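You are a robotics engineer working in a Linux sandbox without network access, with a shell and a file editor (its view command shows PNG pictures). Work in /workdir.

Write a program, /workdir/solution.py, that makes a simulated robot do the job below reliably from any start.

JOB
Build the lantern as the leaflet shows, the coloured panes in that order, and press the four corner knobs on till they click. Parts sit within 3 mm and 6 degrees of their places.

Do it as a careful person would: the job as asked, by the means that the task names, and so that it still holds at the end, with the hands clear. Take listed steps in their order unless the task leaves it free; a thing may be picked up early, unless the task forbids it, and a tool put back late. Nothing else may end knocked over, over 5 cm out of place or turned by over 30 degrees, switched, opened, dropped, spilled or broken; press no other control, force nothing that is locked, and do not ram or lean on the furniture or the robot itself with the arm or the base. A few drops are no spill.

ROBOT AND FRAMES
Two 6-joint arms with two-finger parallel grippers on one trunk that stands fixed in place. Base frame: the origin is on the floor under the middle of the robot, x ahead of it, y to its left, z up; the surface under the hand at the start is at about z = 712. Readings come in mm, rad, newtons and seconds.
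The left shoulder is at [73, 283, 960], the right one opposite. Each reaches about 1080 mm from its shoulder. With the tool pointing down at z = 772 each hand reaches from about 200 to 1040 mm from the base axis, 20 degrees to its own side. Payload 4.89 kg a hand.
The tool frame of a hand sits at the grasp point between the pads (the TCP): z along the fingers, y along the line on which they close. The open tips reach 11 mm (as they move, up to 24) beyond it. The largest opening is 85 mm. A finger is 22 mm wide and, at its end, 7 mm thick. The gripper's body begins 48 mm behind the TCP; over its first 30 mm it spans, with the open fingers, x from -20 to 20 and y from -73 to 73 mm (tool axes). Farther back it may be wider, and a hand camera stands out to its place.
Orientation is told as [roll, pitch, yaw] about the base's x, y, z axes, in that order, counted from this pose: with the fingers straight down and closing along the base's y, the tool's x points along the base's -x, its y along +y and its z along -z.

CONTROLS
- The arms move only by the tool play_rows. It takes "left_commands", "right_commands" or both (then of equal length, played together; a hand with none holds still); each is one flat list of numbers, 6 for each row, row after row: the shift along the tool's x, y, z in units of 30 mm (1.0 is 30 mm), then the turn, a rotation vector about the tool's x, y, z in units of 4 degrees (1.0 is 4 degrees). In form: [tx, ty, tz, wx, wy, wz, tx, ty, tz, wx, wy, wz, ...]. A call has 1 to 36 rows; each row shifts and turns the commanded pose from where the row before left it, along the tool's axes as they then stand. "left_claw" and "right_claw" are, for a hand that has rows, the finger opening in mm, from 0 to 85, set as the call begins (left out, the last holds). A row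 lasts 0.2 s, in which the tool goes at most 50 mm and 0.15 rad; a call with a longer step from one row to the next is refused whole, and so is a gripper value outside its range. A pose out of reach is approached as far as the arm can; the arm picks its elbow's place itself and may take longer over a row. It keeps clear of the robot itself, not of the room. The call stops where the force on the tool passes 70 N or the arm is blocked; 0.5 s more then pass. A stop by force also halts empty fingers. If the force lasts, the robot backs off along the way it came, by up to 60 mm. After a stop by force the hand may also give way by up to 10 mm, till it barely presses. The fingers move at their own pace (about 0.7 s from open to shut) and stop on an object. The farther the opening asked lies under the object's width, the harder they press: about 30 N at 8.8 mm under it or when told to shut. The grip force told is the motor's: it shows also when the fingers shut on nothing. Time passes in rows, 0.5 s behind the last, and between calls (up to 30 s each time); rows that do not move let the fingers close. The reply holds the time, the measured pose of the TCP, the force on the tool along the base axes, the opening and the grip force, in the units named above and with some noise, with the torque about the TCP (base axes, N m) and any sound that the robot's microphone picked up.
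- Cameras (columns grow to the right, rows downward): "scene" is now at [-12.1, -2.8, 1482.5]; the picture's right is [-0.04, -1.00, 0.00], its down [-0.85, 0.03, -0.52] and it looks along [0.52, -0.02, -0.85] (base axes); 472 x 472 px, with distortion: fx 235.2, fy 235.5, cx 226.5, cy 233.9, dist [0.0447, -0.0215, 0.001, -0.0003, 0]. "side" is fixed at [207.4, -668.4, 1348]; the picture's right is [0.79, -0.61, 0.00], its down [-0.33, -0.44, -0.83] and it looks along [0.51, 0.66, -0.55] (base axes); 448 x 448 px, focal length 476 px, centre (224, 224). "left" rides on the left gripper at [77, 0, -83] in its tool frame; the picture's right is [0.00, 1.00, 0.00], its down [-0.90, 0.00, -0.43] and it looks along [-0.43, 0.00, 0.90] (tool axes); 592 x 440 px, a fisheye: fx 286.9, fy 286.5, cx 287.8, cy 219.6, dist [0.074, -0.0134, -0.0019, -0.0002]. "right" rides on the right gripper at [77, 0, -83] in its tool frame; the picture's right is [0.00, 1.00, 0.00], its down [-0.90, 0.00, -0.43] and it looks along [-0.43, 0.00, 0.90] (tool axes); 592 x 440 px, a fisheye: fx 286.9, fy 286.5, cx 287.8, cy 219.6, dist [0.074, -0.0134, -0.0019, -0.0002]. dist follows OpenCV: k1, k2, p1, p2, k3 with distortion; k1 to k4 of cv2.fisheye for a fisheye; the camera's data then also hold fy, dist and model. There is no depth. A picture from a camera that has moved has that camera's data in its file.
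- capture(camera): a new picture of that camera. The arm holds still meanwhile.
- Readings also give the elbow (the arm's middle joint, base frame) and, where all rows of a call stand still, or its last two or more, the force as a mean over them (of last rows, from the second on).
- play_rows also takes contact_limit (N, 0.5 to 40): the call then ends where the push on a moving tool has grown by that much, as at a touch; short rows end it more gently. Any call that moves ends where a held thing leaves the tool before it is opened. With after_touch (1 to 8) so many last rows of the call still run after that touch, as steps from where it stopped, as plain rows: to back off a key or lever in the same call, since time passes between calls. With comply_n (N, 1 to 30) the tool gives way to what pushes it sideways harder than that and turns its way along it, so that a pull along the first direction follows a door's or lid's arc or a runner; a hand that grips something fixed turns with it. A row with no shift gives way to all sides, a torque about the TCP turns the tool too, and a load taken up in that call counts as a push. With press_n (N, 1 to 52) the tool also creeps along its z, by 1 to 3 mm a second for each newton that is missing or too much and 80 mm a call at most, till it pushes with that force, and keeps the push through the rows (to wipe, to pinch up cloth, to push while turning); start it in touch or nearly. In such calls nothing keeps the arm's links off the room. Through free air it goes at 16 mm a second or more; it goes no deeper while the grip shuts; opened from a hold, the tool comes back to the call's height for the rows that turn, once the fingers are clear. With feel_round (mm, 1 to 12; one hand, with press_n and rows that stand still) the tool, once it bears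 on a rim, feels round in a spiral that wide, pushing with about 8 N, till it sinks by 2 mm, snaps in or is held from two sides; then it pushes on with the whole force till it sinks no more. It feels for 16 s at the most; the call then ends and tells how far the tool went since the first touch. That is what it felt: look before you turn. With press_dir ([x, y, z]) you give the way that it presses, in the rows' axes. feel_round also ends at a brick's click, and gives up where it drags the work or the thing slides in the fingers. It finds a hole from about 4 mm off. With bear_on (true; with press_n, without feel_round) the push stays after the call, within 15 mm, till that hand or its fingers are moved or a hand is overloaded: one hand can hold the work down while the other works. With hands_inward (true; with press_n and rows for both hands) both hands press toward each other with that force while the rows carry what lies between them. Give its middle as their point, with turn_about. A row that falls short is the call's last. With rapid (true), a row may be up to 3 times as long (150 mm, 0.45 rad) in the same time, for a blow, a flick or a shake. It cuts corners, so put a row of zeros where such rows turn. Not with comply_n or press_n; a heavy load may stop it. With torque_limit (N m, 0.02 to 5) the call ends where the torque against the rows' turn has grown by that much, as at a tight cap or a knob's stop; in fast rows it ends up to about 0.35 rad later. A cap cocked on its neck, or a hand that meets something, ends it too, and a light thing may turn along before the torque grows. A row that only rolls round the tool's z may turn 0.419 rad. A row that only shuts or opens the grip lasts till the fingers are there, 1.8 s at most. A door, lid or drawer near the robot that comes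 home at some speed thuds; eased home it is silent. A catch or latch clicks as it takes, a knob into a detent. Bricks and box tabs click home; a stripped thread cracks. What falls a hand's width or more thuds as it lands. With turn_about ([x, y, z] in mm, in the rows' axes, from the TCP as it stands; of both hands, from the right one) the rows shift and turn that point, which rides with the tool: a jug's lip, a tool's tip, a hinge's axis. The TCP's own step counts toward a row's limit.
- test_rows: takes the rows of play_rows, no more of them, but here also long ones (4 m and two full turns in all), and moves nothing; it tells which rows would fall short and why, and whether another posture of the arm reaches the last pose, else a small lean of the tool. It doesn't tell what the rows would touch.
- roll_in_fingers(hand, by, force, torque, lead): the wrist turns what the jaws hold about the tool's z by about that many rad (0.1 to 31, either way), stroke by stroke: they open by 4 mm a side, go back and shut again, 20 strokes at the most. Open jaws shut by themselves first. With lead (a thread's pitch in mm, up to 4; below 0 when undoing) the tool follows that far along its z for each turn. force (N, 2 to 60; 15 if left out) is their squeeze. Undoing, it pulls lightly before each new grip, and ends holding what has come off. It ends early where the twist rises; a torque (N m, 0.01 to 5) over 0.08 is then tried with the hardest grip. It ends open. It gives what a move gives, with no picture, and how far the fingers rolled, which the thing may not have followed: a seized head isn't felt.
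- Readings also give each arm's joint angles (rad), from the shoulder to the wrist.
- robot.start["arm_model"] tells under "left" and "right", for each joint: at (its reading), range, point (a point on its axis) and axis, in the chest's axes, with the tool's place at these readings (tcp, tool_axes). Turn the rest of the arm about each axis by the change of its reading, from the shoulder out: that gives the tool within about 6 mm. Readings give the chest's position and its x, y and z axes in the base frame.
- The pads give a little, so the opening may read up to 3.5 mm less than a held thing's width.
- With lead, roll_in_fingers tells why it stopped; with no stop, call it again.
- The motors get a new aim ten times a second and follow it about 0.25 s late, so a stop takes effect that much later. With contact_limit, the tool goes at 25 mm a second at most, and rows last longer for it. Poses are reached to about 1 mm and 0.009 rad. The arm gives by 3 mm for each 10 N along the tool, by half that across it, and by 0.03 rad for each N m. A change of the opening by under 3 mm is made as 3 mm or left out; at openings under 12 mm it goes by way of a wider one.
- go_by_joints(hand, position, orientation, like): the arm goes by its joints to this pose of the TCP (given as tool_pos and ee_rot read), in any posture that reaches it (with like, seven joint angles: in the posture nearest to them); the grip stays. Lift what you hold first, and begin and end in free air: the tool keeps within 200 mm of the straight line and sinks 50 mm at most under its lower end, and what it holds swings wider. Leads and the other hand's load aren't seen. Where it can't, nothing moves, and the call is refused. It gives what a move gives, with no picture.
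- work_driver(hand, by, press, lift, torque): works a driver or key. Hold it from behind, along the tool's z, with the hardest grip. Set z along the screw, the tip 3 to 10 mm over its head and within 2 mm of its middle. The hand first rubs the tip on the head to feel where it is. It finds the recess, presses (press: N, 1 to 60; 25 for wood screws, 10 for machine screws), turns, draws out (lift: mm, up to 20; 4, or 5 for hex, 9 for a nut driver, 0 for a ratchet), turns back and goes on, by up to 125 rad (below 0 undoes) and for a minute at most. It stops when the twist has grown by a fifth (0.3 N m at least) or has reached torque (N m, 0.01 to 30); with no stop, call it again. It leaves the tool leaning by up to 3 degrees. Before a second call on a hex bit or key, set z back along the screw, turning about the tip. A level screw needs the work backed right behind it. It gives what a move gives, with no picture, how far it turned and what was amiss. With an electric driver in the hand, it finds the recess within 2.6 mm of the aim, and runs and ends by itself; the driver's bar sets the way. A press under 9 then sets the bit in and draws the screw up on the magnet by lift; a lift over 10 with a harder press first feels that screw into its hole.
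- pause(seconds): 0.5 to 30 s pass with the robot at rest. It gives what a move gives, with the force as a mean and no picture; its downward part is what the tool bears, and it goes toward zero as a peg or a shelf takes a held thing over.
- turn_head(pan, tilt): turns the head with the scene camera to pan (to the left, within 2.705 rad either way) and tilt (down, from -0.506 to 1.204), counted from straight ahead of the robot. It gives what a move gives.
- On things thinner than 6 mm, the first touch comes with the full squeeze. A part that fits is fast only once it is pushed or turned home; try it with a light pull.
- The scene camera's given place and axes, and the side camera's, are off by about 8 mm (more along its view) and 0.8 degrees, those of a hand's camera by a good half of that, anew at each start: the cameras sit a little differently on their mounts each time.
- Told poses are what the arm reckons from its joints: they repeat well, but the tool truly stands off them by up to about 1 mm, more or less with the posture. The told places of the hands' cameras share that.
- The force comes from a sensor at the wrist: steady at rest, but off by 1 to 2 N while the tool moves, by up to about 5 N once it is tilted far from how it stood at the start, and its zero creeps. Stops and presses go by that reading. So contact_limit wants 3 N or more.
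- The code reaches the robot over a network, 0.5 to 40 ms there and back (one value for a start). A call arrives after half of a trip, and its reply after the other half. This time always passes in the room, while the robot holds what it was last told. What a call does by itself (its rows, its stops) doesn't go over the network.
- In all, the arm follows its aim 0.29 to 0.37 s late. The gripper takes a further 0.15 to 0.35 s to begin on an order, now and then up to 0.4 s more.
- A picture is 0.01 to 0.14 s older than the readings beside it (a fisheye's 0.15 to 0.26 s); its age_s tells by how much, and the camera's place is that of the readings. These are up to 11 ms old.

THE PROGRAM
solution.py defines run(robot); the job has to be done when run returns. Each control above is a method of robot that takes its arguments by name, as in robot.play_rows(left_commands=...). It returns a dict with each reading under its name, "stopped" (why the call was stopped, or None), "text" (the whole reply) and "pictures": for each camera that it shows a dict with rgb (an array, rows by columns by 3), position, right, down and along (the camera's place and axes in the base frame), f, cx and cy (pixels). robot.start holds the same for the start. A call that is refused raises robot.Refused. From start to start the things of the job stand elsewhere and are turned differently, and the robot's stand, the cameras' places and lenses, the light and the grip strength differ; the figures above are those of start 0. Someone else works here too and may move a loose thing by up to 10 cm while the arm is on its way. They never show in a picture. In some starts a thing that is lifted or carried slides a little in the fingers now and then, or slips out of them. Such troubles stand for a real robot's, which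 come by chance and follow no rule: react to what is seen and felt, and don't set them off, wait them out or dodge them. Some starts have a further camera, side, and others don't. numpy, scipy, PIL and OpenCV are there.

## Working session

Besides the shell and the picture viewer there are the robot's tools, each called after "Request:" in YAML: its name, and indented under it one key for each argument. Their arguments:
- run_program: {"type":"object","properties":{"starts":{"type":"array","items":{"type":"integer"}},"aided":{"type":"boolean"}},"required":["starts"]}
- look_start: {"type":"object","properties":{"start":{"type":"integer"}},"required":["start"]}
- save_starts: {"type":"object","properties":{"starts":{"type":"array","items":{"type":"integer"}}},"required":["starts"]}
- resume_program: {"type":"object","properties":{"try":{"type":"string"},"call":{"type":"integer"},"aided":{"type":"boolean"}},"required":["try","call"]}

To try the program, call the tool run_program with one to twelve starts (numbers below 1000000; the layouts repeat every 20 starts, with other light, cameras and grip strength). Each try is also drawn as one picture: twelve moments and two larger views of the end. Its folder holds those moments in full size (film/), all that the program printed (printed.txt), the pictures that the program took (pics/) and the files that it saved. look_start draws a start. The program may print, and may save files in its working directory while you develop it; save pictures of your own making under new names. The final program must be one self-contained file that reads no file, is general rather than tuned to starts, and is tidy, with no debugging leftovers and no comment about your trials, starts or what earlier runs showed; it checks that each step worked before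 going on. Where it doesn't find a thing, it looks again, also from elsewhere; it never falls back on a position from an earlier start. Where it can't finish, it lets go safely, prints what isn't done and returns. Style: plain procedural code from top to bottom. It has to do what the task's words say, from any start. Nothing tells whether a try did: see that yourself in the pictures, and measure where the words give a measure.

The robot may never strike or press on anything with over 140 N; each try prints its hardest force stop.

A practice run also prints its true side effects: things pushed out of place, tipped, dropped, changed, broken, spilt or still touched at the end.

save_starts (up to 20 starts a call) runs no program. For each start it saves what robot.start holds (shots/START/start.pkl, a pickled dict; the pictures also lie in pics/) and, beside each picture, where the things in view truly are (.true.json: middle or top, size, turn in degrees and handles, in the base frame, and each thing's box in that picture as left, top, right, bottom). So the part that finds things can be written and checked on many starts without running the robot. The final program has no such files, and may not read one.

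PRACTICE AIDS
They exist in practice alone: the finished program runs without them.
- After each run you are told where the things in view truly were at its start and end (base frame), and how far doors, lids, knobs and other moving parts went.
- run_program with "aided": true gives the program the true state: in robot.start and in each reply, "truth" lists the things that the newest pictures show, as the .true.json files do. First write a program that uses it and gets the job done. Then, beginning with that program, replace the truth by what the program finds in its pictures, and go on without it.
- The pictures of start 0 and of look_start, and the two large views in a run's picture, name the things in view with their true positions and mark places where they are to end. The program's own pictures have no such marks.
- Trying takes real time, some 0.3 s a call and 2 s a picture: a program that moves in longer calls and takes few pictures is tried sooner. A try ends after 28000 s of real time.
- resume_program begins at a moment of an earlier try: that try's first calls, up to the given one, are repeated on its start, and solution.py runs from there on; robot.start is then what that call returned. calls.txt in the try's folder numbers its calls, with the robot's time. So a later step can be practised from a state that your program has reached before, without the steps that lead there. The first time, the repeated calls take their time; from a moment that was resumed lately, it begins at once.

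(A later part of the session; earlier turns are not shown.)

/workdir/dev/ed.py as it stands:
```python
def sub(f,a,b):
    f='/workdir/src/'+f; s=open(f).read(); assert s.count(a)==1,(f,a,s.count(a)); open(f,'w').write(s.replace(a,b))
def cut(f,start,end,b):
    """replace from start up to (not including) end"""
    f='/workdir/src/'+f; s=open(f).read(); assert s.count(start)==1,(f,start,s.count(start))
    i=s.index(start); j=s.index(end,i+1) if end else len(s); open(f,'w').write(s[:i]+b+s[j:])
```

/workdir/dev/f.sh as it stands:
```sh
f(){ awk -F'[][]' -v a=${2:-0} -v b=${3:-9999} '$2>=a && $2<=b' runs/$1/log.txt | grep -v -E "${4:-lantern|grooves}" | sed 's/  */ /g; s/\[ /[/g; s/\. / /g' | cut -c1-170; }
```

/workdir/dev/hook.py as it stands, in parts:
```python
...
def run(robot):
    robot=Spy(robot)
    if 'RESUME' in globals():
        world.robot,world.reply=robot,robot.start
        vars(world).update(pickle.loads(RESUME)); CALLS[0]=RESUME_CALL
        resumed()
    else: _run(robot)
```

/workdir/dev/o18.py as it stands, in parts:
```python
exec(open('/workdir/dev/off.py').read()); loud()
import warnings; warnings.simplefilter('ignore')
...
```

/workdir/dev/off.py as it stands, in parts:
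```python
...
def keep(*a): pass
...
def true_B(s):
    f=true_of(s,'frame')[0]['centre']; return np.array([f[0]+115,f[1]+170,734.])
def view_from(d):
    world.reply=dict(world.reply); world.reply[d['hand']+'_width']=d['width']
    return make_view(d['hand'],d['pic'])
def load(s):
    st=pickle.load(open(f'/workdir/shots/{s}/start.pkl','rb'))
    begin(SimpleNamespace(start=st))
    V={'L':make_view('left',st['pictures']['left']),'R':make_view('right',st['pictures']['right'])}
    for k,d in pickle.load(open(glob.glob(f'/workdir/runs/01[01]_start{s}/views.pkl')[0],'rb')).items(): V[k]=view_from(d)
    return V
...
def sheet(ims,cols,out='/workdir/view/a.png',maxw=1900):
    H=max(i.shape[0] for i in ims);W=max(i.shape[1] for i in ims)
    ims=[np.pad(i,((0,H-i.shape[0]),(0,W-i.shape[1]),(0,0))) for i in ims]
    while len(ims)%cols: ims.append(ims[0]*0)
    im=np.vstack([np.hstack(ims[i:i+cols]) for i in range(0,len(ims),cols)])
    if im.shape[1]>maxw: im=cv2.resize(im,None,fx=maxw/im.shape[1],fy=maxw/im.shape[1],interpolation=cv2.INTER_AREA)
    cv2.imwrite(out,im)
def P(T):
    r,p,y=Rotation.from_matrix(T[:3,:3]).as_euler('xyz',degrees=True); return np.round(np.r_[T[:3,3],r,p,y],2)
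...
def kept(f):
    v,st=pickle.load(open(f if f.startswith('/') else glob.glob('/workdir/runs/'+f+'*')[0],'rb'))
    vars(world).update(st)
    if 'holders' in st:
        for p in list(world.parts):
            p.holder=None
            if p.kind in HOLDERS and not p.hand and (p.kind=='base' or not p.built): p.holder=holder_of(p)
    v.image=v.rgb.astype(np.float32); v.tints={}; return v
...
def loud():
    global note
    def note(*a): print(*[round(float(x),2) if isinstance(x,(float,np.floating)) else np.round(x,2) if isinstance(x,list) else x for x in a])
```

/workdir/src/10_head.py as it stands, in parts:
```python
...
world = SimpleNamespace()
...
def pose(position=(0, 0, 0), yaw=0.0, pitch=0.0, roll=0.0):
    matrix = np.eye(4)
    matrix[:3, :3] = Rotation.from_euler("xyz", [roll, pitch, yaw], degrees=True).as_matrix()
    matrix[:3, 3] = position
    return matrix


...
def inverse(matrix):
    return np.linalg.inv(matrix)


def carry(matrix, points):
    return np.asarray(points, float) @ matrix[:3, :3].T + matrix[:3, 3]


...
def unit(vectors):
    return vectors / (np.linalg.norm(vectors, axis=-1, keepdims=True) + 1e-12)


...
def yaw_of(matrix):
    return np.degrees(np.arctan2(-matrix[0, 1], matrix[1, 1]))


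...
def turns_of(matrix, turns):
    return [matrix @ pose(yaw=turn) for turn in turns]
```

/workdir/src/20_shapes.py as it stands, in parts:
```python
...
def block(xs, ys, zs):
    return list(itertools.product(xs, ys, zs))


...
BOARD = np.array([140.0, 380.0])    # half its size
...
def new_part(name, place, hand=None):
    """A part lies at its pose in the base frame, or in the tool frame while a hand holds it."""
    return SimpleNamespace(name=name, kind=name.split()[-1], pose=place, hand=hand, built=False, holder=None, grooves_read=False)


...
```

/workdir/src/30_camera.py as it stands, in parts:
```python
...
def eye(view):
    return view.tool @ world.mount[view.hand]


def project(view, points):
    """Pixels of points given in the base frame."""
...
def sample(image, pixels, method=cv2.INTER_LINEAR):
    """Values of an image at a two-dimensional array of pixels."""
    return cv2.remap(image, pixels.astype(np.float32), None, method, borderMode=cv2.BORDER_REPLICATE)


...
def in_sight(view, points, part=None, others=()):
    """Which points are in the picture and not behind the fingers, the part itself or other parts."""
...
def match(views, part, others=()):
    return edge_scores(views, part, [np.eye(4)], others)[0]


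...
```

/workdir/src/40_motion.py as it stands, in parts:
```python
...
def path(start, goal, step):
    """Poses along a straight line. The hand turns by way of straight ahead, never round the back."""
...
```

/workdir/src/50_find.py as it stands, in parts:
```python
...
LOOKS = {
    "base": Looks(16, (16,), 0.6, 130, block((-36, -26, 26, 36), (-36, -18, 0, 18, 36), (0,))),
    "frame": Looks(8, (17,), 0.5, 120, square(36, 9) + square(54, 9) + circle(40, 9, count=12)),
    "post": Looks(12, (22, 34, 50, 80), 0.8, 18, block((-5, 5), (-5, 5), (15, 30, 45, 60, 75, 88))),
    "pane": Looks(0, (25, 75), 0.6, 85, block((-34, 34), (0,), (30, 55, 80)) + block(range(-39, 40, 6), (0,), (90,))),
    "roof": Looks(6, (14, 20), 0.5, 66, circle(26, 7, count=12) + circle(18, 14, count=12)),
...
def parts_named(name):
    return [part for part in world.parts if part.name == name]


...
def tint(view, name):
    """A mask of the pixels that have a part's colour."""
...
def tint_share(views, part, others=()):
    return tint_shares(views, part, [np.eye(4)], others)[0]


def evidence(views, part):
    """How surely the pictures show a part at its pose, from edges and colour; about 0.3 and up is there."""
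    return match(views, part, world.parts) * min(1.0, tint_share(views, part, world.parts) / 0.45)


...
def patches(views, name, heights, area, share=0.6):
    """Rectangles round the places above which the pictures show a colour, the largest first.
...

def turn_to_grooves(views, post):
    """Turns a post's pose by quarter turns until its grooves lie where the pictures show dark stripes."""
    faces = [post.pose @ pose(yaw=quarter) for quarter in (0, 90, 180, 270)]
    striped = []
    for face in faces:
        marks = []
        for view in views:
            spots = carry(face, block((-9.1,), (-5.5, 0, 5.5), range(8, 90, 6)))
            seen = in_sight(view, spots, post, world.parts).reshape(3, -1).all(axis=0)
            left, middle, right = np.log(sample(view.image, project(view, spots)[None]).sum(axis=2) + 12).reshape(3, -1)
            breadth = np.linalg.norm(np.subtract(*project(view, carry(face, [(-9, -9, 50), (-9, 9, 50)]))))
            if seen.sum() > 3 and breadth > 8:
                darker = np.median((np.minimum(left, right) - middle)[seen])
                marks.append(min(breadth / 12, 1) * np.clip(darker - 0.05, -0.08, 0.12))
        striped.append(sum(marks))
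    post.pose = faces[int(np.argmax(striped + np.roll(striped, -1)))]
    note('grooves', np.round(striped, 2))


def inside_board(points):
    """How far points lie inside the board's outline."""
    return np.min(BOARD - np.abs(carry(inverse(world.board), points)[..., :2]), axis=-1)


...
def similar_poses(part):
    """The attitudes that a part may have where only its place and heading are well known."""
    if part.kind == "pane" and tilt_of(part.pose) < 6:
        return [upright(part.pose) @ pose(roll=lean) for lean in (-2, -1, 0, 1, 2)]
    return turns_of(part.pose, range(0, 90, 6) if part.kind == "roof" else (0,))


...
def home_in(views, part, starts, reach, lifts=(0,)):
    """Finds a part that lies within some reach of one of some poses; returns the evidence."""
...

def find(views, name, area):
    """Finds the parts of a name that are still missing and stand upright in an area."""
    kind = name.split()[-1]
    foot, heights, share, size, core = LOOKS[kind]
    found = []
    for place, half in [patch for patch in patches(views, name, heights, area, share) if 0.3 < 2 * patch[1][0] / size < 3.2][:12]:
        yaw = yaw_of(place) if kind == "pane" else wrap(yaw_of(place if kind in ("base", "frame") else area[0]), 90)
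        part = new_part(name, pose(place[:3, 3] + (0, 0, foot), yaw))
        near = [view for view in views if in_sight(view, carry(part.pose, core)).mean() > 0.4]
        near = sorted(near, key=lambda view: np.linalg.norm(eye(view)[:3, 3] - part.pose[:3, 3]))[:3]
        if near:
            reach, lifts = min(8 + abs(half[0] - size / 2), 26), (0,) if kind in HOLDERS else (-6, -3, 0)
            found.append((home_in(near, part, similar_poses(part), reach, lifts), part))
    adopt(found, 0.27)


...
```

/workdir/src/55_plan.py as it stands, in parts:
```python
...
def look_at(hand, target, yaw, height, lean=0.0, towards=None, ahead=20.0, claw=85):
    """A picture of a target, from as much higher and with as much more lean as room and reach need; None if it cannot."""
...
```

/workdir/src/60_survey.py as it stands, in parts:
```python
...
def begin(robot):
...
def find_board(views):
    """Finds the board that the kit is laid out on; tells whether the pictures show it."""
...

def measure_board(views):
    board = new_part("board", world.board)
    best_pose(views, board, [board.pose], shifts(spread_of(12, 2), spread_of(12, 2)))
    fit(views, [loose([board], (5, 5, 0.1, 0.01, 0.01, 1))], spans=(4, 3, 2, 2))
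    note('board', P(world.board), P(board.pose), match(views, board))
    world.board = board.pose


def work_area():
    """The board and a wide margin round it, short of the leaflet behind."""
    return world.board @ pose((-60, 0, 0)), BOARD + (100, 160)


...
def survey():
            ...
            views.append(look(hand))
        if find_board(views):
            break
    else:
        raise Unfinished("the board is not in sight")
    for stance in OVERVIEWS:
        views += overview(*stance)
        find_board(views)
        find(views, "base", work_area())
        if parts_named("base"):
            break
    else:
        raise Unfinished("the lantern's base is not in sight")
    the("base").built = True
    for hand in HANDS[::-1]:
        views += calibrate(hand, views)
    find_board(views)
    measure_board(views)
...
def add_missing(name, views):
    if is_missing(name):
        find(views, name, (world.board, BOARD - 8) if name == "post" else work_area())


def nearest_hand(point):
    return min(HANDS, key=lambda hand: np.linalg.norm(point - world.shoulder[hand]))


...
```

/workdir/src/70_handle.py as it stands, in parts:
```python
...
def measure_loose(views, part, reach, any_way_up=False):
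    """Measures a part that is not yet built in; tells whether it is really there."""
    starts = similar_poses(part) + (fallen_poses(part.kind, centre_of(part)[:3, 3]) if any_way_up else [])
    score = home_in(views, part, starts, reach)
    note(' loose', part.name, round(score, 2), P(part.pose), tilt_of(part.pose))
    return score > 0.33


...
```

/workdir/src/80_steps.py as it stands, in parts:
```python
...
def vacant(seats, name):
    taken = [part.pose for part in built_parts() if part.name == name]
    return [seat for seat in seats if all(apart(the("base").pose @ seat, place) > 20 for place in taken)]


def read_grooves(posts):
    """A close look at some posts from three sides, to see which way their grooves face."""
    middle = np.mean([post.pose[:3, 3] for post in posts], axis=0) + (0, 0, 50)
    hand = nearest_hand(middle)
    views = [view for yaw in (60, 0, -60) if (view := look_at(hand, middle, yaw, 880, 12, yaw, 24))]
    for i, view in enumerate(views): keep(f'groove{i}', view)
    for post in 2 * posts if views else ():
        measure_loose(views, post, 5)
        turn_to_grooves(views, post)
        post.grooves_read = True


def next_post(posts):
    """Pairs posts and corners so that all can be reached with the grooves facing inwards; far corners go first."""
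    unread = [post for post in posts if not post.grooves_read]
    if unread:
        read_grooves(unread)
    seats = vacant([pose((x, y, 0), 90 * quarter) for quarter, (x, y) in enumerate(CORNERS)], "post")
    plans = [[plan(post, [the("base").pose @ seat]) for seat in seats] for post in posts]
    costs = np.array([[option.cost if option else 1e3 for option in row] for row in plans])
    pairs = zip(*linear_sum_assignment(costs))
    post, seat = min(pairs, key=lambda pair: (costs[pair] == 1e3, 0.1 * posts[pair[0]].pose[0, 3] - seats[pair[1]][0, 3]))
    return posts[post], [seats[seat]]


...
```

View /workdir/view/a.png

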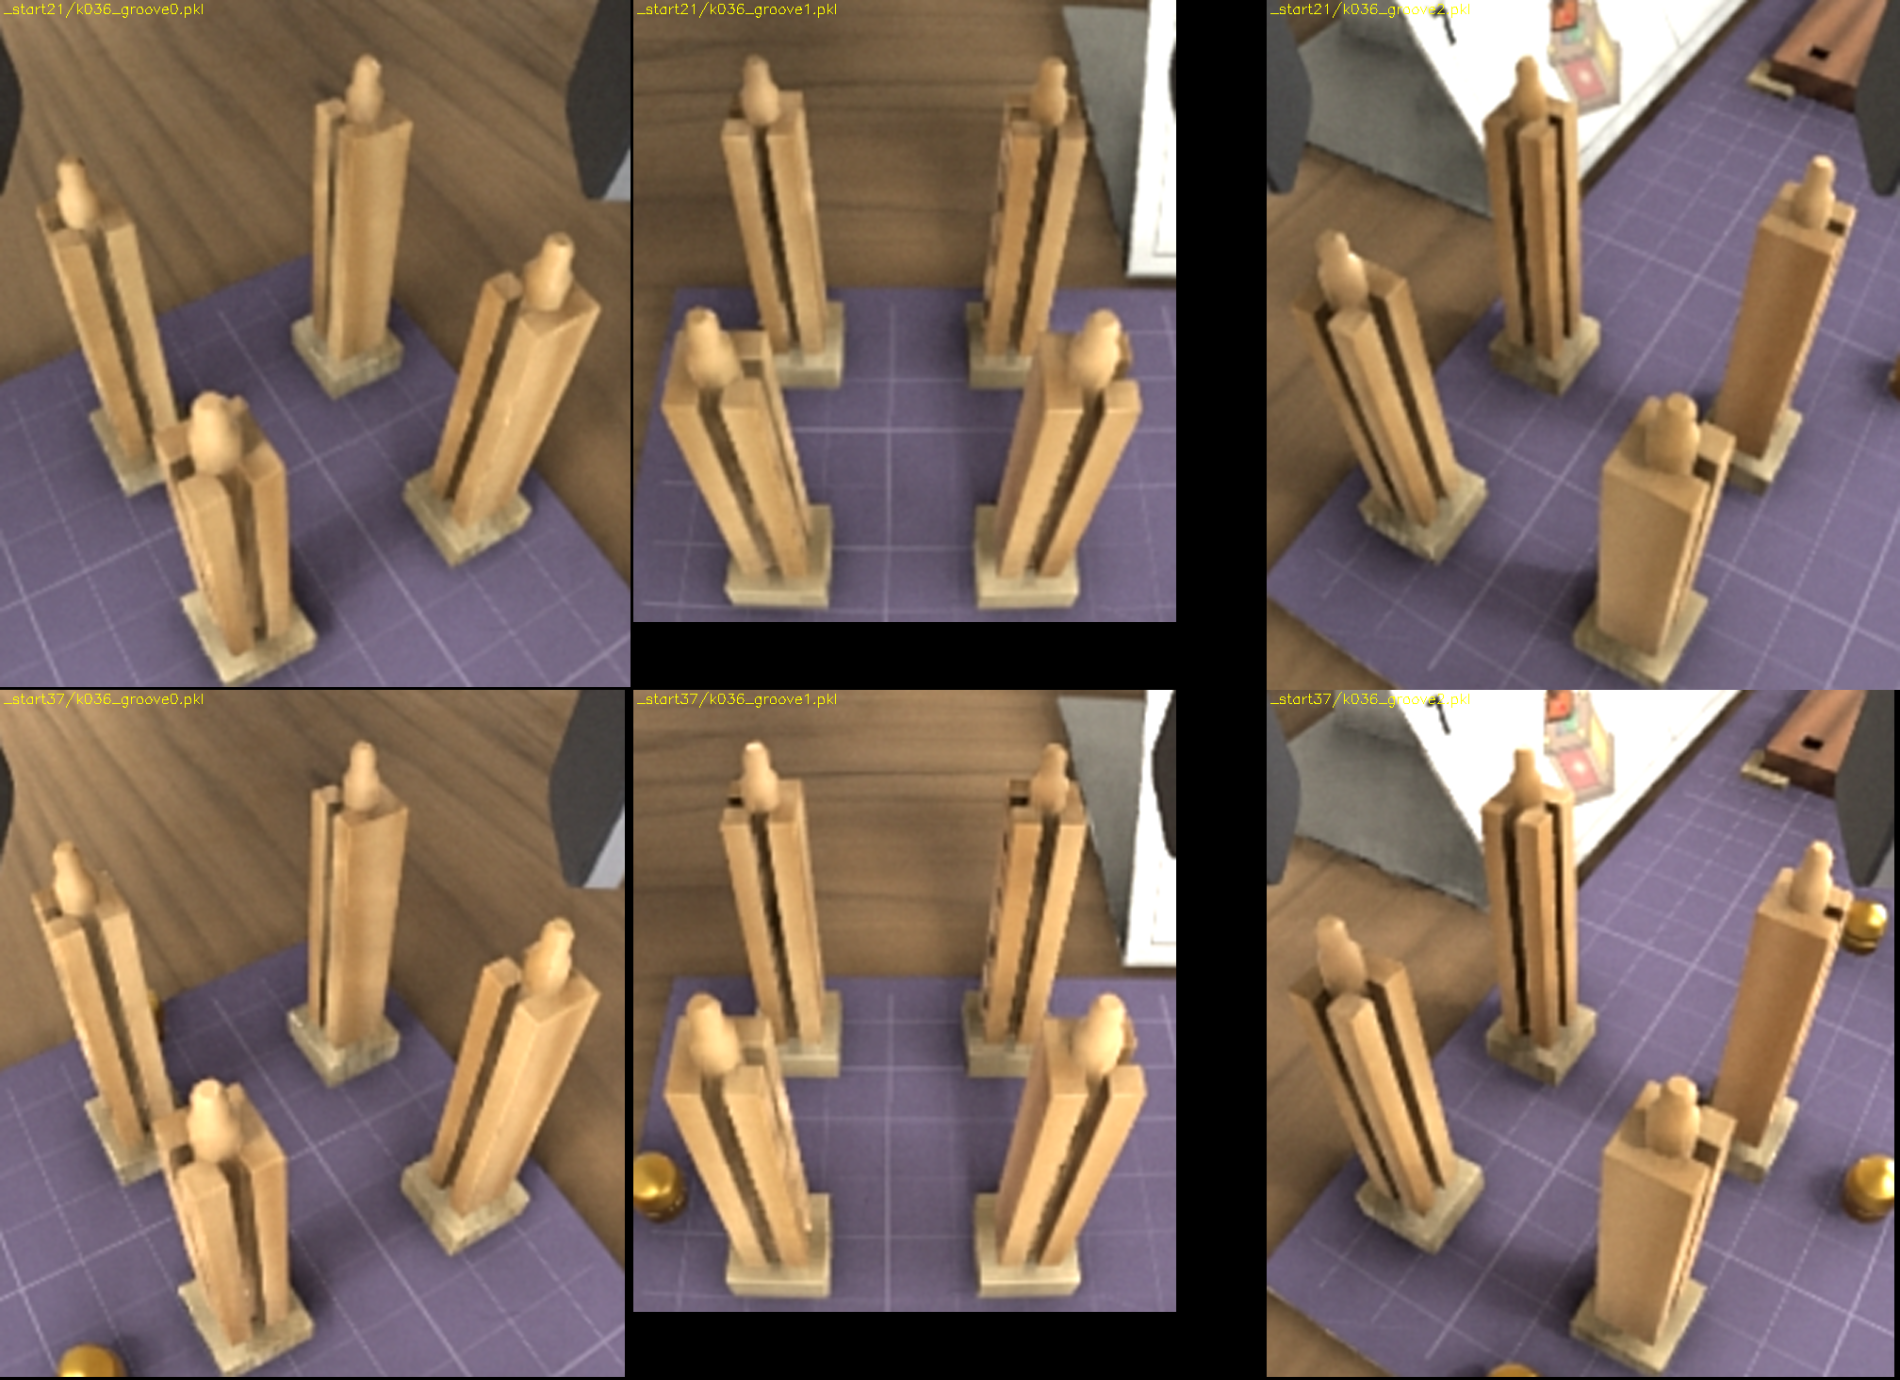

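```bash
cd /workdir; cat > /tmp/g2.py <<'E'
exec(open('/workdir/dev/off.py').read())
fs=sorted(glob.glob(f'/workdir/runs/021_start21/k*_groove*.pkl'))[:3]
views=[kept(f) for f in fs]
for post in parts_named('post'):
    measure_loose(views,post,5)
    print(P(post.pose))
    for q in (0,90,180,270):
        face=post.pose@pose(yaw=q)
        for i,view in enumerate(views):
            spots = carry(face, block((-9.1,), np.arange(-7,7.1,1), range(8, 90, 6)))
            seen = in_sight(view, spots, post, world.parts).reshape(15, -1).all(axis=0)
            if seen.sum()>3:
                prof=np.log(sample(view.image, project(view, spots)[None]).sum(axis=2) + 12).reshape(15, -1)[:,seen]
                breadth = np.linalg.norm(np.subtract(*project(view, carry(face, [(-9, -9, 50), (-9, 9, 50)]))))
                d=unit(carry(inverse(face),eye(view)[:3,3])-(-9,0,50))
                m=np.median(prof,axis=1)
                print('  ',q,i,seen.sum(),round(breadth),'az',round(np.degrees(np.arctan2(d[1],-d[0]))),np.round(100*(m-m.max())).astype(int))
E
timeout 100 python3 /tmp/g2.py
```

```text
[749.04 209.14 729.05   0.08   0.17  -0.64]
   0 0 14 27 az -80 [-12 -12 -10 -10 -12 -11 -10  -7  -4  -2   0   0  -3  -3  -9]
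   0 1 14 28 az 24 [  -7   -7   -5   -3   -3  -48 -101  -97  -72  -42   -7    0   -1   -2   -3]
   0 2 14 19 az 83 [-27 -23 -20 -18 -14 -13  -9  -6  -4  -4  -1   0  -4  -2  -1]
   90 0 14 29 az 20 [ -8  -7  -6  -1   0 -31 -62 -58 -56 -39 -17 -13  -8  -4  -6]
   270 1 14 25 az -74 [-13 -14 -13 -15 -14 -13 -12  -9  -6  -4  -1   0  -1  -1  -5]
   270 2 12 24 az -11 [-12 -14 -15 -17 -16 -16 -15 -12  -9  -7  -4  -2   0   0  -1]
[749.47 278.98 729.06  -0.03  -0.05  -0.49]
   0 0 14 19 az -85 [ -4  -5  -2  -1   0  -1  -2  -2  -1  -2  -4  -5  -6 -10 -10]
   0 1 14 28 az -27 [-11  -8  -5  -2 -12 -52 -66 -63 -53 -23   0  -3  -4  -5  -5]
   0 2 14 27 az 78 [-29 -15 -11  -8  -2  -6  -7 -13 -20 -24 -23 -16 -10  -4   0]
   90 0 13 24 az 9 [  0  -1  -3  -4  -4 -18 -56 -78 -92 -61 -17 -12 -13 -14 -17]
   90 1 14 25 az 71 [-13  -4  -1   0  -3 -10 -19 -30 -37 -33 -26 -20 -14 -14 -12]
   270 2 14 29 az -22 [-18 -18 -17 -17 -16 -13 -10  -8  -7  -5  -4  -2  -2  -1   0]
[824.81 279.12 728.97  -0.08   0.06   0.38]
   0 0 14 18 az -57 [ -3  -2   0  -1 -10 -28 -44 -54 -51 -28 -18 -14 -11 -14 -19]
   0 1 12 23 az -13 [  -8   -5   -3    0   -1  -46 -123 -116  -81  -35  -13  -14  -17  -19  -21]
   0 2 14 24 az 38 [  -5   -3   -3    0   -4  -36  -92 -116 -115  -60  -12   -6   -9  -11  -13]
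   90 0 14 20 az 37 [ -7  -3  -2  -1  -1   0  -1  -3  -7 -11 -14 -17 -17 -17 -16]
   90 1 14 16 az 81 [-12  -7  -4  -2  -1   0  -1  -2  -4  -6  -8 -10 -11 -11 -10]
   270 2 14 23 az -59 [-10  -4   0  -1 -14 -50 -88 -99 -73 -37 -16 -10 -10 -12 -15]
[824.72 209.06 728.84   0.02   0.13   0.44]
   0 0 14 24 az -37 [   0   -2   -3   -3   -7  -41  -86 -104  -94  -47  -18  -17  -18  -16  -14]
   0 1 12 23 az 13 [   0   -3   -4   -4  -10  -55 -108 -103  -91  -51  -20  -20  -21  -21  -19]
   0 2 14 18 az 58 [  -3    0   -1   -5  -12  -32  -76 -121 -122  -77  -43  -23  -15  -16  -16]
   90 0 14 23 az 59 [ -5  -3  -7 -12 -13 -13 -11  -9  -7  -4  -1   0   0  -1  -1]
   270 1 14 16 az -81 [ -7  -8  -6  -7  -8  -7  -4  -3  -3  -2  -2   0  -1  -6 -11]
   270 2 14 20 az -37 [ -15  -11   -7   -3   -9  -43  -95 -113  -87  -37   -6    0   -2   -6   -9]
```

```bash
cd /workdir; python3 - <<'E'
exec(open('/workdir/dev/ed.py').read())
cut('50_find.py','def turn_to_grooves','def inside_board','''def turn_to_grooves(views, post):
    """Turns a post's pose by quarter turns until its grooves lie on the dark stripes; tells whether that is beyond doubt."""
    faces, stripes = turns_of(post.pose, range(0, 360, 90)), np.zeros(4)
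    for (index, face), view in itertools.product(enumerate(faces), views):
        spots = carry(face, block((-9.1,), (-5.5, 0, 5.5), range(8, 90, 6)))
        seen = in_sight(view, spots, post, world.parts).reshape(3, -1).all(axis=0)
        x, y, _ = carry(inverse(face), eye(view)[:3, 3])
        if seen.sum() > 3 and -9 - x > 0.5 * abs(y):
            left, middle, right = np.log(sample(view.image, project(view, spots)[None]).sum(axis=2) + 12).reshape(3, -1)
            stripes[index] += np.clip(np.median((np.minimum(left, right) - middle)[seen]) - 0.13, -0.13, 0.2)
    scores = stripes + np.roll(stripes, -1)
    post.pose = faces[int(np.argmax(scores))]
    note('grooves', np.round(stripes, 2))
    return np.ptp(np.sort(scores)[-2:]) > 0.1


''')
cut('80_steps.py','def read_grooves','    seats = vacant([pose((x, y, 0), 90','''def read_grooves(posts):
    """A close look at some posts from three sides, to see which way their grooves face."""
    posts = [post for post in posts if not post.grooves_read]
    if not posts:
        return
    middle = np.mean([post.pose[:3, 3] for post in posts], axis=0) + (0, 0, 50)
    hand = nearest_hand(middle)
    views = [view for yaw in (60, 0, -60) if (view := look_at(hand, middle, yaw, 880, 12, yaw, 24))]
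    for i, view in enumerate(views): keep(f'groove{i}', view)
    for post in 2 * posts if views else ():
        post.grooves_read = measure_loose(views, post, 5) and turn_to_grooves(views, post)


def next_post(posts):
    """Pairs posts and corners so that all can be reached with the grooves facing inwards; far corners go first."""
    read_grooves(posts)
    for post in posts:
        read_grooves([post])
''')
E
cat > /tmp/g3.py <<'E'
exec(open('/workdir/dev/off.py').read())
for f0 in sorted(glob.glob('/workdir/runs/02[01]_start*/k*_groove0.pkl')):
    fs=sorted(glob.glob(f0.replace('groove0','groove?')))
    views=[kept(f) for f in fs]
    out=[]
    st=[]
    def note(*a):
        if a[0]=='grooves': st.append(a[1])
    for post in [p for p in parts_named('post') if not p.grooves_read and not p.built]:
        for _ in range(2): ok=measure_loose(views,post,5) and turn_to_grooves(views,post)
        out.append(f"{round(yaw_of(post.pose))}{'' if ok else '??'} {st[-1] if st else ''}")
    print(f0[14:-12],*out)
E
timeout 500 python3 -u /tmp/g3.py; . dev/f.sh; f 021_start28
```

```text
021_start21/k036 -1 [ 0.2   0.2   0.   -0.13] -1 [ 0.2   0.2   0.   -0.13] -90 [ 0.2   0.58 -0.13  0.  ] -90 [ 0.2   0.6  -0.09  0.  ]
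021_start21/k141 -93 [ 0.2   0.4  -0.09  0.  ]
021_start24/k036 0 [ 0.2   0.2   0.   -0.13] 0 [ 0.2   0.2   0.   -0.13] -89 [ 0.2   0.6  -0.13  0.  ] -90 [ 0.2   0.6  -0.12  0.  ]
021_start24/k113 0 [ 0.4   0.2   0.   -0.13]
021_start26/k036 -1 [ 0.2   0.2   0.   -0.13] -90 [ 0.2   0.6  -0.13  0.  ] -1 [ 0.2   0.2   0.   -0.13] -90 [ 0.2   0.6  -0.13  0.  ]
021_start26/k140 -125 [ 0.    0.4  -0.26  0.  ]
021_start29/k046 1 [ 0.2   0.2   0.   -0.13] 0 [ 0.2   0.2   0.   -0.13] -89 [ 0.2   0.55 -0.13  0.  ] -90 [ 0.2   0.6  -0.12  0.  ]
021_start29/k073 2 [ 0.4   0.2   0.   -0.13]
021_start29/k156 59 [ 0.4   0.    0.   -0.26]
021_start29/k288 -29 [ 0.4   0.4   0.   -0.13]
021_start34/k036 0 [ 0.2   0.2   0.   -0.13] 0 [ 0.2   0.2   0.   -0.13] -89 [ 0.2   0.6  -0.13  0.  ] -90 [ 0.2   0.6  -0.13  0.  ]
021_start35/k036 0 [ 0.2   0.2   0.   -0.13] 0 [ 0.2   0.2   0.   -0.13] -90 [ 0.2   0.6  -0.13  0.  ] -89 [ 0.2  0.6 -0.1  0. ]
021_start37/k036 1 [ 0.2   0.2   0.   -0.13] 1 [ 0.2   0.2   0.   -0.13] -90 [ 0.2   0.6  -0.13  0.  ] -89 [ 0.2  0.6 -0.1  0. ]
021_start37/k174 -153 [ 0.    0.2  -0.26 -0.13]
[8] found base 0.41 [628.8 -315.9 731.3 -0.8 0.9 -0.2]
[19] UNFINISHED the right camera could not be calibrated on the base
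```

```bash
cd /workdir; ls runs/021_start28 runs/021_start28/pics | head -40; cat runs/021_start28/calls.txt | head -12 | cut -c1-200; cat dev/o14.py
```

```text
runs/021_start28:
calls.txt
film
film.png
log.txt
pics
printed.txt
solution.py

runs/021_start28/pics:
000_left.json
000_left.png
000_right.json
000_right.png
000_scene.json
000_scene.png
000_side.json
000_side.png
002_left.json
002_left.png
004_right.json
004_right.png
007_left.json
007_left.png
009_right.json
009_right.png
013_right.json
013_right.png
016_right.json
016_right.png
018_right.json
018_right.png
021_right.json
021_right.png
023_right.json
023_right.png
1 2.5 s play_rows
2 2.5 s capture
3 3.8 s play_rows
4 3.8 s capture
5 5.6 s play_rows
6 5.7 s capture
7 7.7 s play_rows
8 7.8 s capture
9 11.7 s play_rows
10 13.7 s play_rows
11 13.8 s capture
12 17.3 s play_rows
exec(open('/workdir/dev/off.py').read())
OFF=dict(base=8,frame=-4.5,post=-48.5,pane=-45,roof=-20,light=-18,knob=-10)
SC=[]
def note(*a):
    if a[0]=='found': SC.append(a[1:3])
for s in [int(a) for a in sys.argv[1:]] or STARTS:
    V=load_cal(s);B=true_B(s); SC.clear()
    vs=[V[k] for k in('s0','s1','s2','s3','left0','right0')]
    find_board(vs); measure_board(vs)
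    t=time.time();o=[]
    for n in KIT:
        add_missing(n,vs)
        if n=='base': the('base').built=True
        key=n.replace(' pane',' resin').replace('base','lantern base').replace('light','tea light').replace('post','lantern post')
        tr=true_of(s,key) or [dict(centre=B-[0,0,8],yaw=0,tilt=0)]
        got=parts_named(n)
        err=[min(np.linalg.norm(carry(p.pose,(0,0,-OFF[p.kind]))-t_['centre']) for t_ in tr) for p in got]
        o.append(f"{n.split()[0]} {min([sc for m,sc in SC if m==n]+[9]):.2f} e{max(err+[0]):.1f}"+(' MISSING' if len(got)<KIT[n] else ''))
    print(s,f'{time.time()-t:.0f}s','|'.join(o))
    print('   strays',[(n,P(pl)[:2].round().tolist(),h.round().tolist()) for n in list(KIT)[1:] for pl,h in stray_patches(vs,n,work_area())])
```

```bash
cd /workdir; python3 - <<'E'
import cv2,numpy as np
d='runs/021_start28/pics/'
ims=[cv2.imread(d+f)[::-1,::-1] for f in ('000_left.png','000_right.png','002_left.png','004_right.png','007_left.png','009_right.png')]
cv2.imwrite('view/a.png',np.vstack([np.hstack(ims[:3]),np.hstack(ims[3:])]))
E
cat runs/021_start28/pics/002_left.json | head -c 900
```

```text
{"position": [610.7, -2.7, 1083.4], "right": [0.0024, 1.0, -0.0001], "down": [0.9029, -0.0022, 0.4298], "along": [0.4298, -0.0011, -0.9029], "f": 286.9, "cx": 287.8, "cy": 219.6, "fy": 286.5, "dist": [0.074, -0.0134, -0.0019, -0.0002], "model": "fisheye", "age_s": 0.2}
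```

View /workdir/view/a.png

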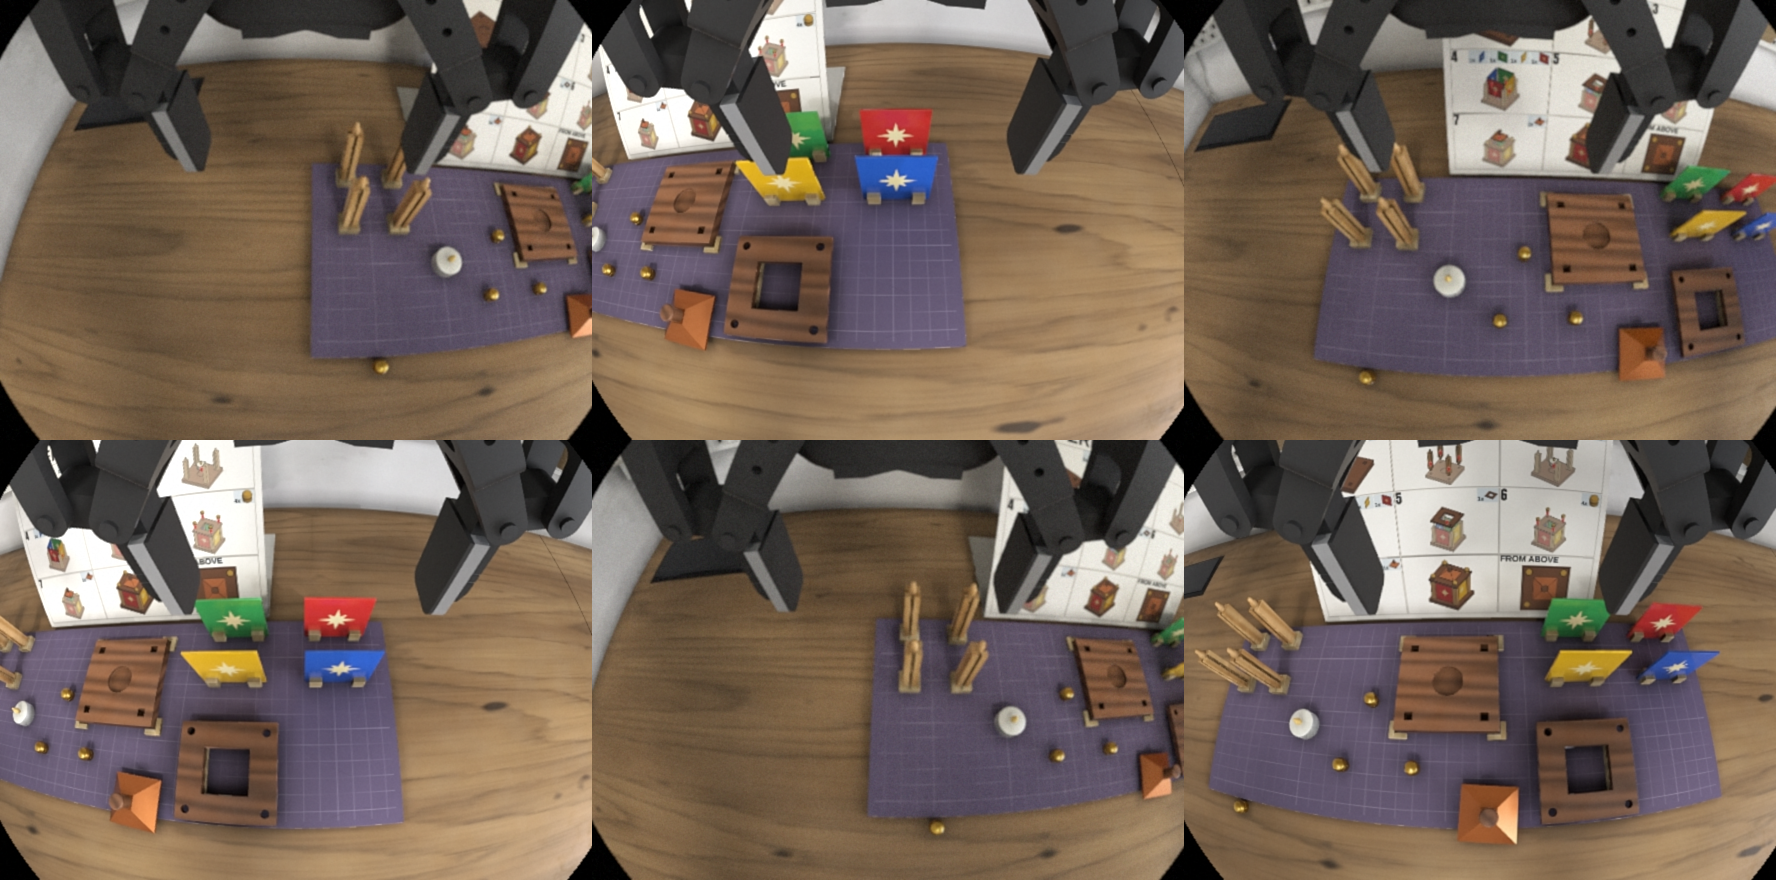

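```bash
cd /workdir; cat >> dev/off.py <<'E'
def pic(run,name):
    d=f'/workdir/runs/{run}/pics/{name}'; p=json.load(open(d+'.json')); p['rgb']=cv2.imread(d+'.png')[:,:,::-1].copy()
    return view_from(dict(hand=name.split('_')[1],pic=p,width=85.2))
def begin_run(run):
    """world for a run, from the start pickle of its layout"""
    s=int(run.split('start')[1]); st=pickle.load(open(f'/workdir/shots/{s%20}/start.pkl','rb')); begin(SimpleNamespace(start=st))
    names=sorted(os.path.basename(f)[:-4] for f in glob.glob(f'/workdir/runs/{run}/pics/*.png') if 'left' in f or 'right' in f)
    return [pic(run,n) for n in names[:6]]
E
cat > /tmp/g4.py <<'E'
exec(open('/workdir/dev/off.py').read())
loud()
vs=begin_run('021_start28')
find_board(vs); print(P(world.board))
foot, heights, share, size, core = LOOKS['base']
for place,half in patches(vs,'base',heights,work_area(),share)[:6]: print(P(place),half)
_adopt=adopt
def adopt(found,least):
    for s,p in found: print(round(s,2),P(p.pose),match(vs,p),tint_share(vs,p))
find(vs,'base',work_area())
sheet([np.ascontiguousarray((v.rgb[...,::-1]*(0.4+0.6*tint(v,'base'))[...,None]).astype(np.uint8)[::-1,::-1]) for v in vs],3)
b=new_part('base',pose((744,-147,734)))
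for v in vs:
    h=sample(v.hues,project(v,carry(b.pose,LOOKS['base'].core))[None])[0]; print(v.hand,np.percentile(h,[10,50,90],axis=0).T.ravel())
E
timeout 100 python3 -u /tmp/g4.py
```

```text
[ 707.8  -153.2   718.      0.      0.     -0.62]
[ 746.86 -148.62  718.      0.      0.     89.38] [66. 66.]
[ 630.02 -318.38  718.      0.      0.     89.38] [61. 61.]
[ 871.47 -277.97  718.      0.      0.     89.38] [10.  6.]
0.41 [ 744.79 -150.27  737.08    0.63   -1.49    0.5 ] 0.3585100105768873 1.0
0.41 [ 628.82 -315.91  731.27   -0.83    0.91   -0.22] 0.35528455628271444 0.61142578125
left [ 0.21  0.22  0.24 -0.54 -0.5  -0.49 -0.01  0.13  0.17]
right [ 0.23  0.24  0.25 -0.55 -0.53 -0.52  0.    0.19  0.23]
left [ 0.22  0.24  0.25 -0.56 -0.53 -0.51 -0.04  0.02  0.19]
right [ 0.22  0.24  0.25 -0.55 -0.53 -0.52 -0.03  0.15  0.24]
left [ 0.21  0.23  0.25 -0.54 -0.52 -0.49  0.    0.12  0.17]
right [ 0.22  0.23  0.24 -0.54 -0.51 -0.5  -0.1   0.08  0.15]
```

```bash
cd /workdir; python3 - <<'E'
exec(open('/workdir/dev/ed.py').read())
sub('50_find.py','''def find(views, name, area):
    """Finds the parts of a name that are still missing and stand upright in an area."""''','''def candidates(views, name, area):
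    """Parts of a name that seem to stand upright in an area, each with its evidence."""''')
sub('50_find.py','''            found.append((home_in(near, part, similar_poses(part), reach, lifts), part))
    adopt(found, 0.27)''','''            found.append((home_in(near, part, similar_poses(part), reach, lifts), part))
    return found''')
sub('60_survey.py','''        find(views, "base", work_area())
''','''        find_base(views)
''')
sub('60_survey.py','''        find(views, name, (world.board, BOARD - 8) if name == "post" else work_area())''','''        adopt(candidates(views, name, (world.board, BOARD - 8) if name == "post" else work_area()), 0.27)''')
sub('60_survey.py','''def measure_board(views):''','''def find_base(views):
    """Looks for the base in each picture by itself, since the cameras do not yet agree. Unlike the frame, it has no window."""
    adopt([(score * tint_share([view], part), part) for view in views for score, part in candidates([view], "base", work_area())], 0.5)


def measure_board(views):''')
E
cat > /tmp/g4.py <<'E'
exec(open('/workdir/dev/off.py').read())
_adopt=adopt
def adopt(found,least):
    B=true_B(s)
    print(run,'base',np.round(sorted([sc for sc,p in found if np.hypot(*(p.pose[:2,3]-B[:2]))<20])[::-1],2),'other',np.round(sorted([sc for sc,p in found if np.hypot(*(p.pose[:2,3]-B[:2]))>=20])[::-1][:2],2),max(found,key=lambda f:f[0])[1].pose[:3,3]-B)
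for d in sorted(glob.glob('/workdir/runs/02[01]_start*')+glob.glob('/workdir/runs/01[89]_start*')):
    run=os.path.basename(d); s=int(run.split('start')[1])
    vs=begin_run(run)
    find_board(vs); t=time.time(); find_base(vs)
print(time.time()-t)
E
timeout 500 python3 -u /tmp/g4.py
```

```text
018_start0 base [0.75 0.73 0.72 0.69 0.68 0.64] other [0.27 0.26] [-5.71  0.62  3.26]
018_start10 base [0.78 0.76 0.72 0.69 0.68 0.65] other [0.26 0.24] [-5.08 -1.4   6.66]
018_start13 base [0.78 0.78 0.76 0.72 0.69 0.62] other [0.27 0.25] [-1.62 -4.98  8.38]
018_start3 base [0.77 0.73 0.73 0.7  0.62] other [0.3 0.3] [ 3.52  0.27 -4.21]
019_start1 base [0.74 0.74 0.71 0.7  0.68 0.63] other [0.31 0.29] [1.45 0.38 0.15]
019_start19 base [0.77 0.72 0.7  0.66 0.66 0.62] other [0.32 0.31] [ 0.19 -1.4   4.26]
020_start12 base [0.78 0.77 0.77 0.76 0.73 0.71] other [0.33 0.32] [-2.09  1.75  6.32]
020_start13 base [0.78 0.77 0.75 0.72 0.69 0.62] other [0.27 0.27] [-1.62 -5.    8.36]
020_start16 base [0.77 0.76 0.76 0.74 0.73 0.71] other [0.29 0.25] [ 1.84 -0.57  8.51]
020_start2 base [0.8  0.76 0.71 0.71 0.68 0.66] other [0.26 0.25] [ 2.59  1.27 -2.95]
020_start5 base [0.83 0.81 0.77 0.75 0.74 0.74] other [0.32 0.3 ] [ 0.89 -4.83  1.05]
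020_start7 base [0.79 0.78 0.77 0.73 0.73 0.73] other [0.29 0.24] [-1.15 -3.89 -2.55]
021_start21 base [0.77 0.77 0.76 0.73 0.73 0.69] other [0.34 0.33] [-4.29 -0.9   0.74]
021_start24 base [0.77 0.75 0.75 0.74 0.67 0.67] other [0.32 0.31] [ 3.27  2.14 -1.61]
021_start26 base [0.78 0.77 0.75 0.74 0.74 0.71] other [0.33 0.31] [-4.22 -1.78 -1.88]
021_start28 base [0.78 0.75 0.73 0.7  0.69 0.62] other [0.37 0.32] [-11.63   2.66   6.26]
021_start29 base [0.78 0.77 0.74 0.74 0.73 0.73] other [0.32 0.3 ] [ 6.51 -2.23 -4.01]
021_start34 base [0.78 0.75 0.74 0.7  0.69 0.68] other [0.34 0.3 ] [-3.2  -2.51  2.44]
021_start35 base [0.78 0.77 0.75 0.74 0.7  0.7 ] other [0.38 0.31] [-11.3    2.07   0.06]
021_start37 base [0.8  0.79 0.76 0.75 0.73 0.66] other [0.38 0.37] [-5.96  4.23 -2.79]
0.6611020565032959
```

```bash
cd /workdir; . dev/f.sh; f 021_start24 440 700 "lantern|grooves|stray|probe|seated" | head -100
```

```text
[442] loose frame 0.75 [488.2 -220.1 725.4 -0.3 0.1 -0.1] 0.31
[445] gripped 32.0 37.4 [-0.61 0.24 0.4 ] -0.17 0.06
[447] DROPPED frame [488.4 -219.9 768.6 -0.3 0.2 -0.3] B [603.4 -50.7]
[449] LOST frame 0.0
[451] AGAIN frame
[460] found frame 0.75 [489.6 -220.2 725.8 -0 -0 179.6]
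[460] TRUE frame [490.0, -220.0, 730.0] -90.0 0 EST [489.58 -220.21 730.33]
[460] tilt 0.04
[460] take frame left 0.6 [533.6 -220.5 744.3 0 0 -90.4] -> [603.4 -6.3 842.4 -0.3 -0.1 -0.1]
[465] loose frame 0.74 [489.6 -220.1 725.9 -0.5 0.1 179.7] 0.49
[468] loose frame 0.73 [489.7 -220 725.5 0 -0.1 179.6] 0.09
[471] gripped 32.0 36.9 [-1.09 0.38 0.44] 0.2 0.91
[475] held frame 0.71 [0.71, 0.62] [0.26 -0.16 7.69 -0.24 -0.18 0.02]
[477] held frame 0.74 [0.74, 0.66] [0.34 -0.21 7.59 -0.34 -0.19 0 ]
[486] check frame 0.55 [0.25 -1.14 0.85 0.22 -0 -0.04]
[486] MARK frame t 854.2 cpu 166
[486] take knob left 9.2 [716.2 219 743.2 0 -12 2 ] -> [555.3 -97.1 864.7 -0.1 -11.9 -45.1]
[489] loose knob 0.39 [721.2 217.9 723.4 -0 86 173.3] 85.99
[489] AGAIN knob
[496] found knob 0.6 [717.9 218.6 711.9 -0 -0.1 -46.9]
[496] TRUE knob [718.0, 219.0, 722.0] 96.0 0 EST [717.9 218.6 721.89]
[496] tilt 0.05
[496] take knob left 6.6 [716.5 218.6 740.5 -0 -12 -1.9] -> [555.6 -97.4 862.2 -0.1 -11.9 -45.1]
[499] loose knob 0.46 [713.2 219.6 730.3 -180 29 176.4] 150.97
[499] AGAIN knob
[506] found knob 0.57 [717.9 218.8 711.8 0.1 -0.1 -73.8]
[506] TRUE knob [718.0, 219.0, 722.0] 96.0 0 EST [717.83 218.76 721.84]
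[506] tilt 0.15
[506] take knob left 9.2 [715.9 218.7 743 -0 -12 1.3] -> [555.3 -97.1 864.7 -0.1 -11.9 -45.1]
[509] loose knob 0.44 [722.8 217.8 720.8 -0 86 171 ] 86.02
[509] AGAIN knob
[516] found knob 0.6 [718 218.5 711.7 0 -0 -11.7]
[516] TRUE knob [718.0, 219.0, 722.0] 96.0 0 EST [717.96 218.51 721.66]
[516] tilt 0.04
[516] take knob left 9.2 [716 218.4 742.8 0 -12 3.3] -> [555.3 -97.1 864.7 -0.1 -11.9 -45.1]
[519] loose knob 0.42 [722.7 218.1 720.8 0 86 174 ] 86.01
[519] AGAIN knob
[526] found knob 0.59 [717.9 218.7 711.9 0.1 0.1 -10.8]
[526] TRUE knob [718.0, 219.0, 722.0] 96.0 0 EST [717.93 218.66 721.88]
[526] tilt 0.11
[526] take knob left 9.2 [716 218.5 743 0 -12 4.2] -> [555.3 -97.1 864.7 -0.1 -11.9 -45.1]
[529] loose knob 0.42 [721 219.5 723.4 -0 86 -164.9] 86.01
[529] AGAIN knob
[536] found knob 0.54 [718 218.8 711.8 0 -0 -53.3]
[536] TRUE knob [718.0, 219.0, 722.0] 96.0 0 EST [718 218.82 721.84]
[536] tilt 0.05
[536] take knob left 6.5 [716.6 219 740.5 -0 -12 -8.3] -> [555.6 -97.4 862.2 -0.1 -11.9 -45.1]
[539] loose knob 0.48 [721.1 218.6 723.4 -0 86 169.6] 86.02
[539] AGAIN knob
[546] found knob 0.53 [717.8 218.9 712.1 0.1 -0.1 12.1]
[546] TRUE knob [718.0, 219.0, 722.0] 96.0 0 EST [717.82 218.91 722.1 ]
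[546] tilt 0.12
[546] take knob left 6.6 [716.4 219 740.7 -0 -12 -2.9] -> [555.6 -97.4 862.2 -0.1 -11.9 -45.1]
[549] loose knob 0.43 [718.3 219 711.9 -0 -0.1 11.9] 0.1
[552] loose knob 0.46 [718.4 218.8 711.9 0 -0.1 11.5] 0.12
[556] gripped 18.5 36.4 [-0.62 0.13 0.74] 1.13 -0.24
[560] held knob 0.58 [0.58, 0.41] [0.94 -0.05 -0.12 0.08 -0.18 -0 ]
[562] held knob 0.5 [0.5, 0.22] [0.84 -0.03 -0.18 -0.04 -0.27 -0 ]
[570] check knob 0.6 [1.09 0.51 0.61 -0.09 0.14 -0.09]
[574] press 12 [0.82 -0.72 1.67] [-1.11 1.02 10.27]
[575] press 20 [0.92 -0.72 1.37] [-1.16 1.26 18.6 ]
[576] !! None {'heard': 'snap'}
[576] press 28 [1.72 -1.32 0.27] [-1.43 1.67 26.03]
[577] take knob left 0.7 [596.8 324.8 744.7 0 0 -59.9] -> [651.2 -98.6 860.8 0.2 -0.1 -45 ]
[581] loose knob 0.58 [596.8 324.8 717.9 -0 -0.1 1.2] 0.1
[584] loose knob 0.59 [597.1 324.8 717.9 -0 -0.2 0.8] 0.16
[588] gripped 18.5 37.3 [-0.64 0.38 0.62] -0.53 0.42
[592] held knob 0.45 [0.45, 0.26] [-0.67 -0.05 0.18 0.19 -0.11 -0 ]
[594] held knob 0.38 [0.38, 0.24] [-0.81 -0.11 -0.06 0.44 -0.21 -0 ]
[601] check knob 0.54 [0.18 -0.11 0.22 0.08 -0.19 -0.09]
[606] press 12 [0.26 0.56 0.67] [-0.78 0.35 9.81]
[607] !! None {'heard': 'snap'}
[607] press 20 [0.76 -0.04 -0.43] [-1.7 0.37 17.91]
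[608] take knob right 0.1 [549 203.5 744.6 0 0 46 ] -> [650.6 -3.5 861.4 -0 -0.2 29.9]
[612] loose knob 0.8 [548.6 202.9 717.9 0.1 -0.1 0.2] 0.14
[615] loose knob 0.75 [548.5 203.1 717.9 0.1 -0.2 0.1] 0.26
[619] gripped 18.9 36.5 [0.29 1.28 0.21] -0.13 -0.14
[623] held knob 0.62 [0.62, 0.4] [-0.39 0.01 -0.63 -0.04 -0.24 0 ]
[625] held knob 0.43 [0.43, 0.23] [-0.49 -0.03 -6.5 -0.08 -0.27 -0 ]
[652] held knob 0.69 [0.69, 0.45] [-0.56 -0.01 -0.36 -0.19 -0.44 -0 ]
[654] held knob 0.45 [0.45, 0.22] [-0.64 -0.08 -6.16 -0.26 -0.51 -0 ]
[681] held knob 0.68 [0.68, 0.45] [-0.72 -0.01 -0.34 -0.43 -0.7 -0 ]
[683] held knob 0.44 [0.44, 0.24] [-0.74 -0.11 -6.12 -0.46 -0.74 -0 ]
```

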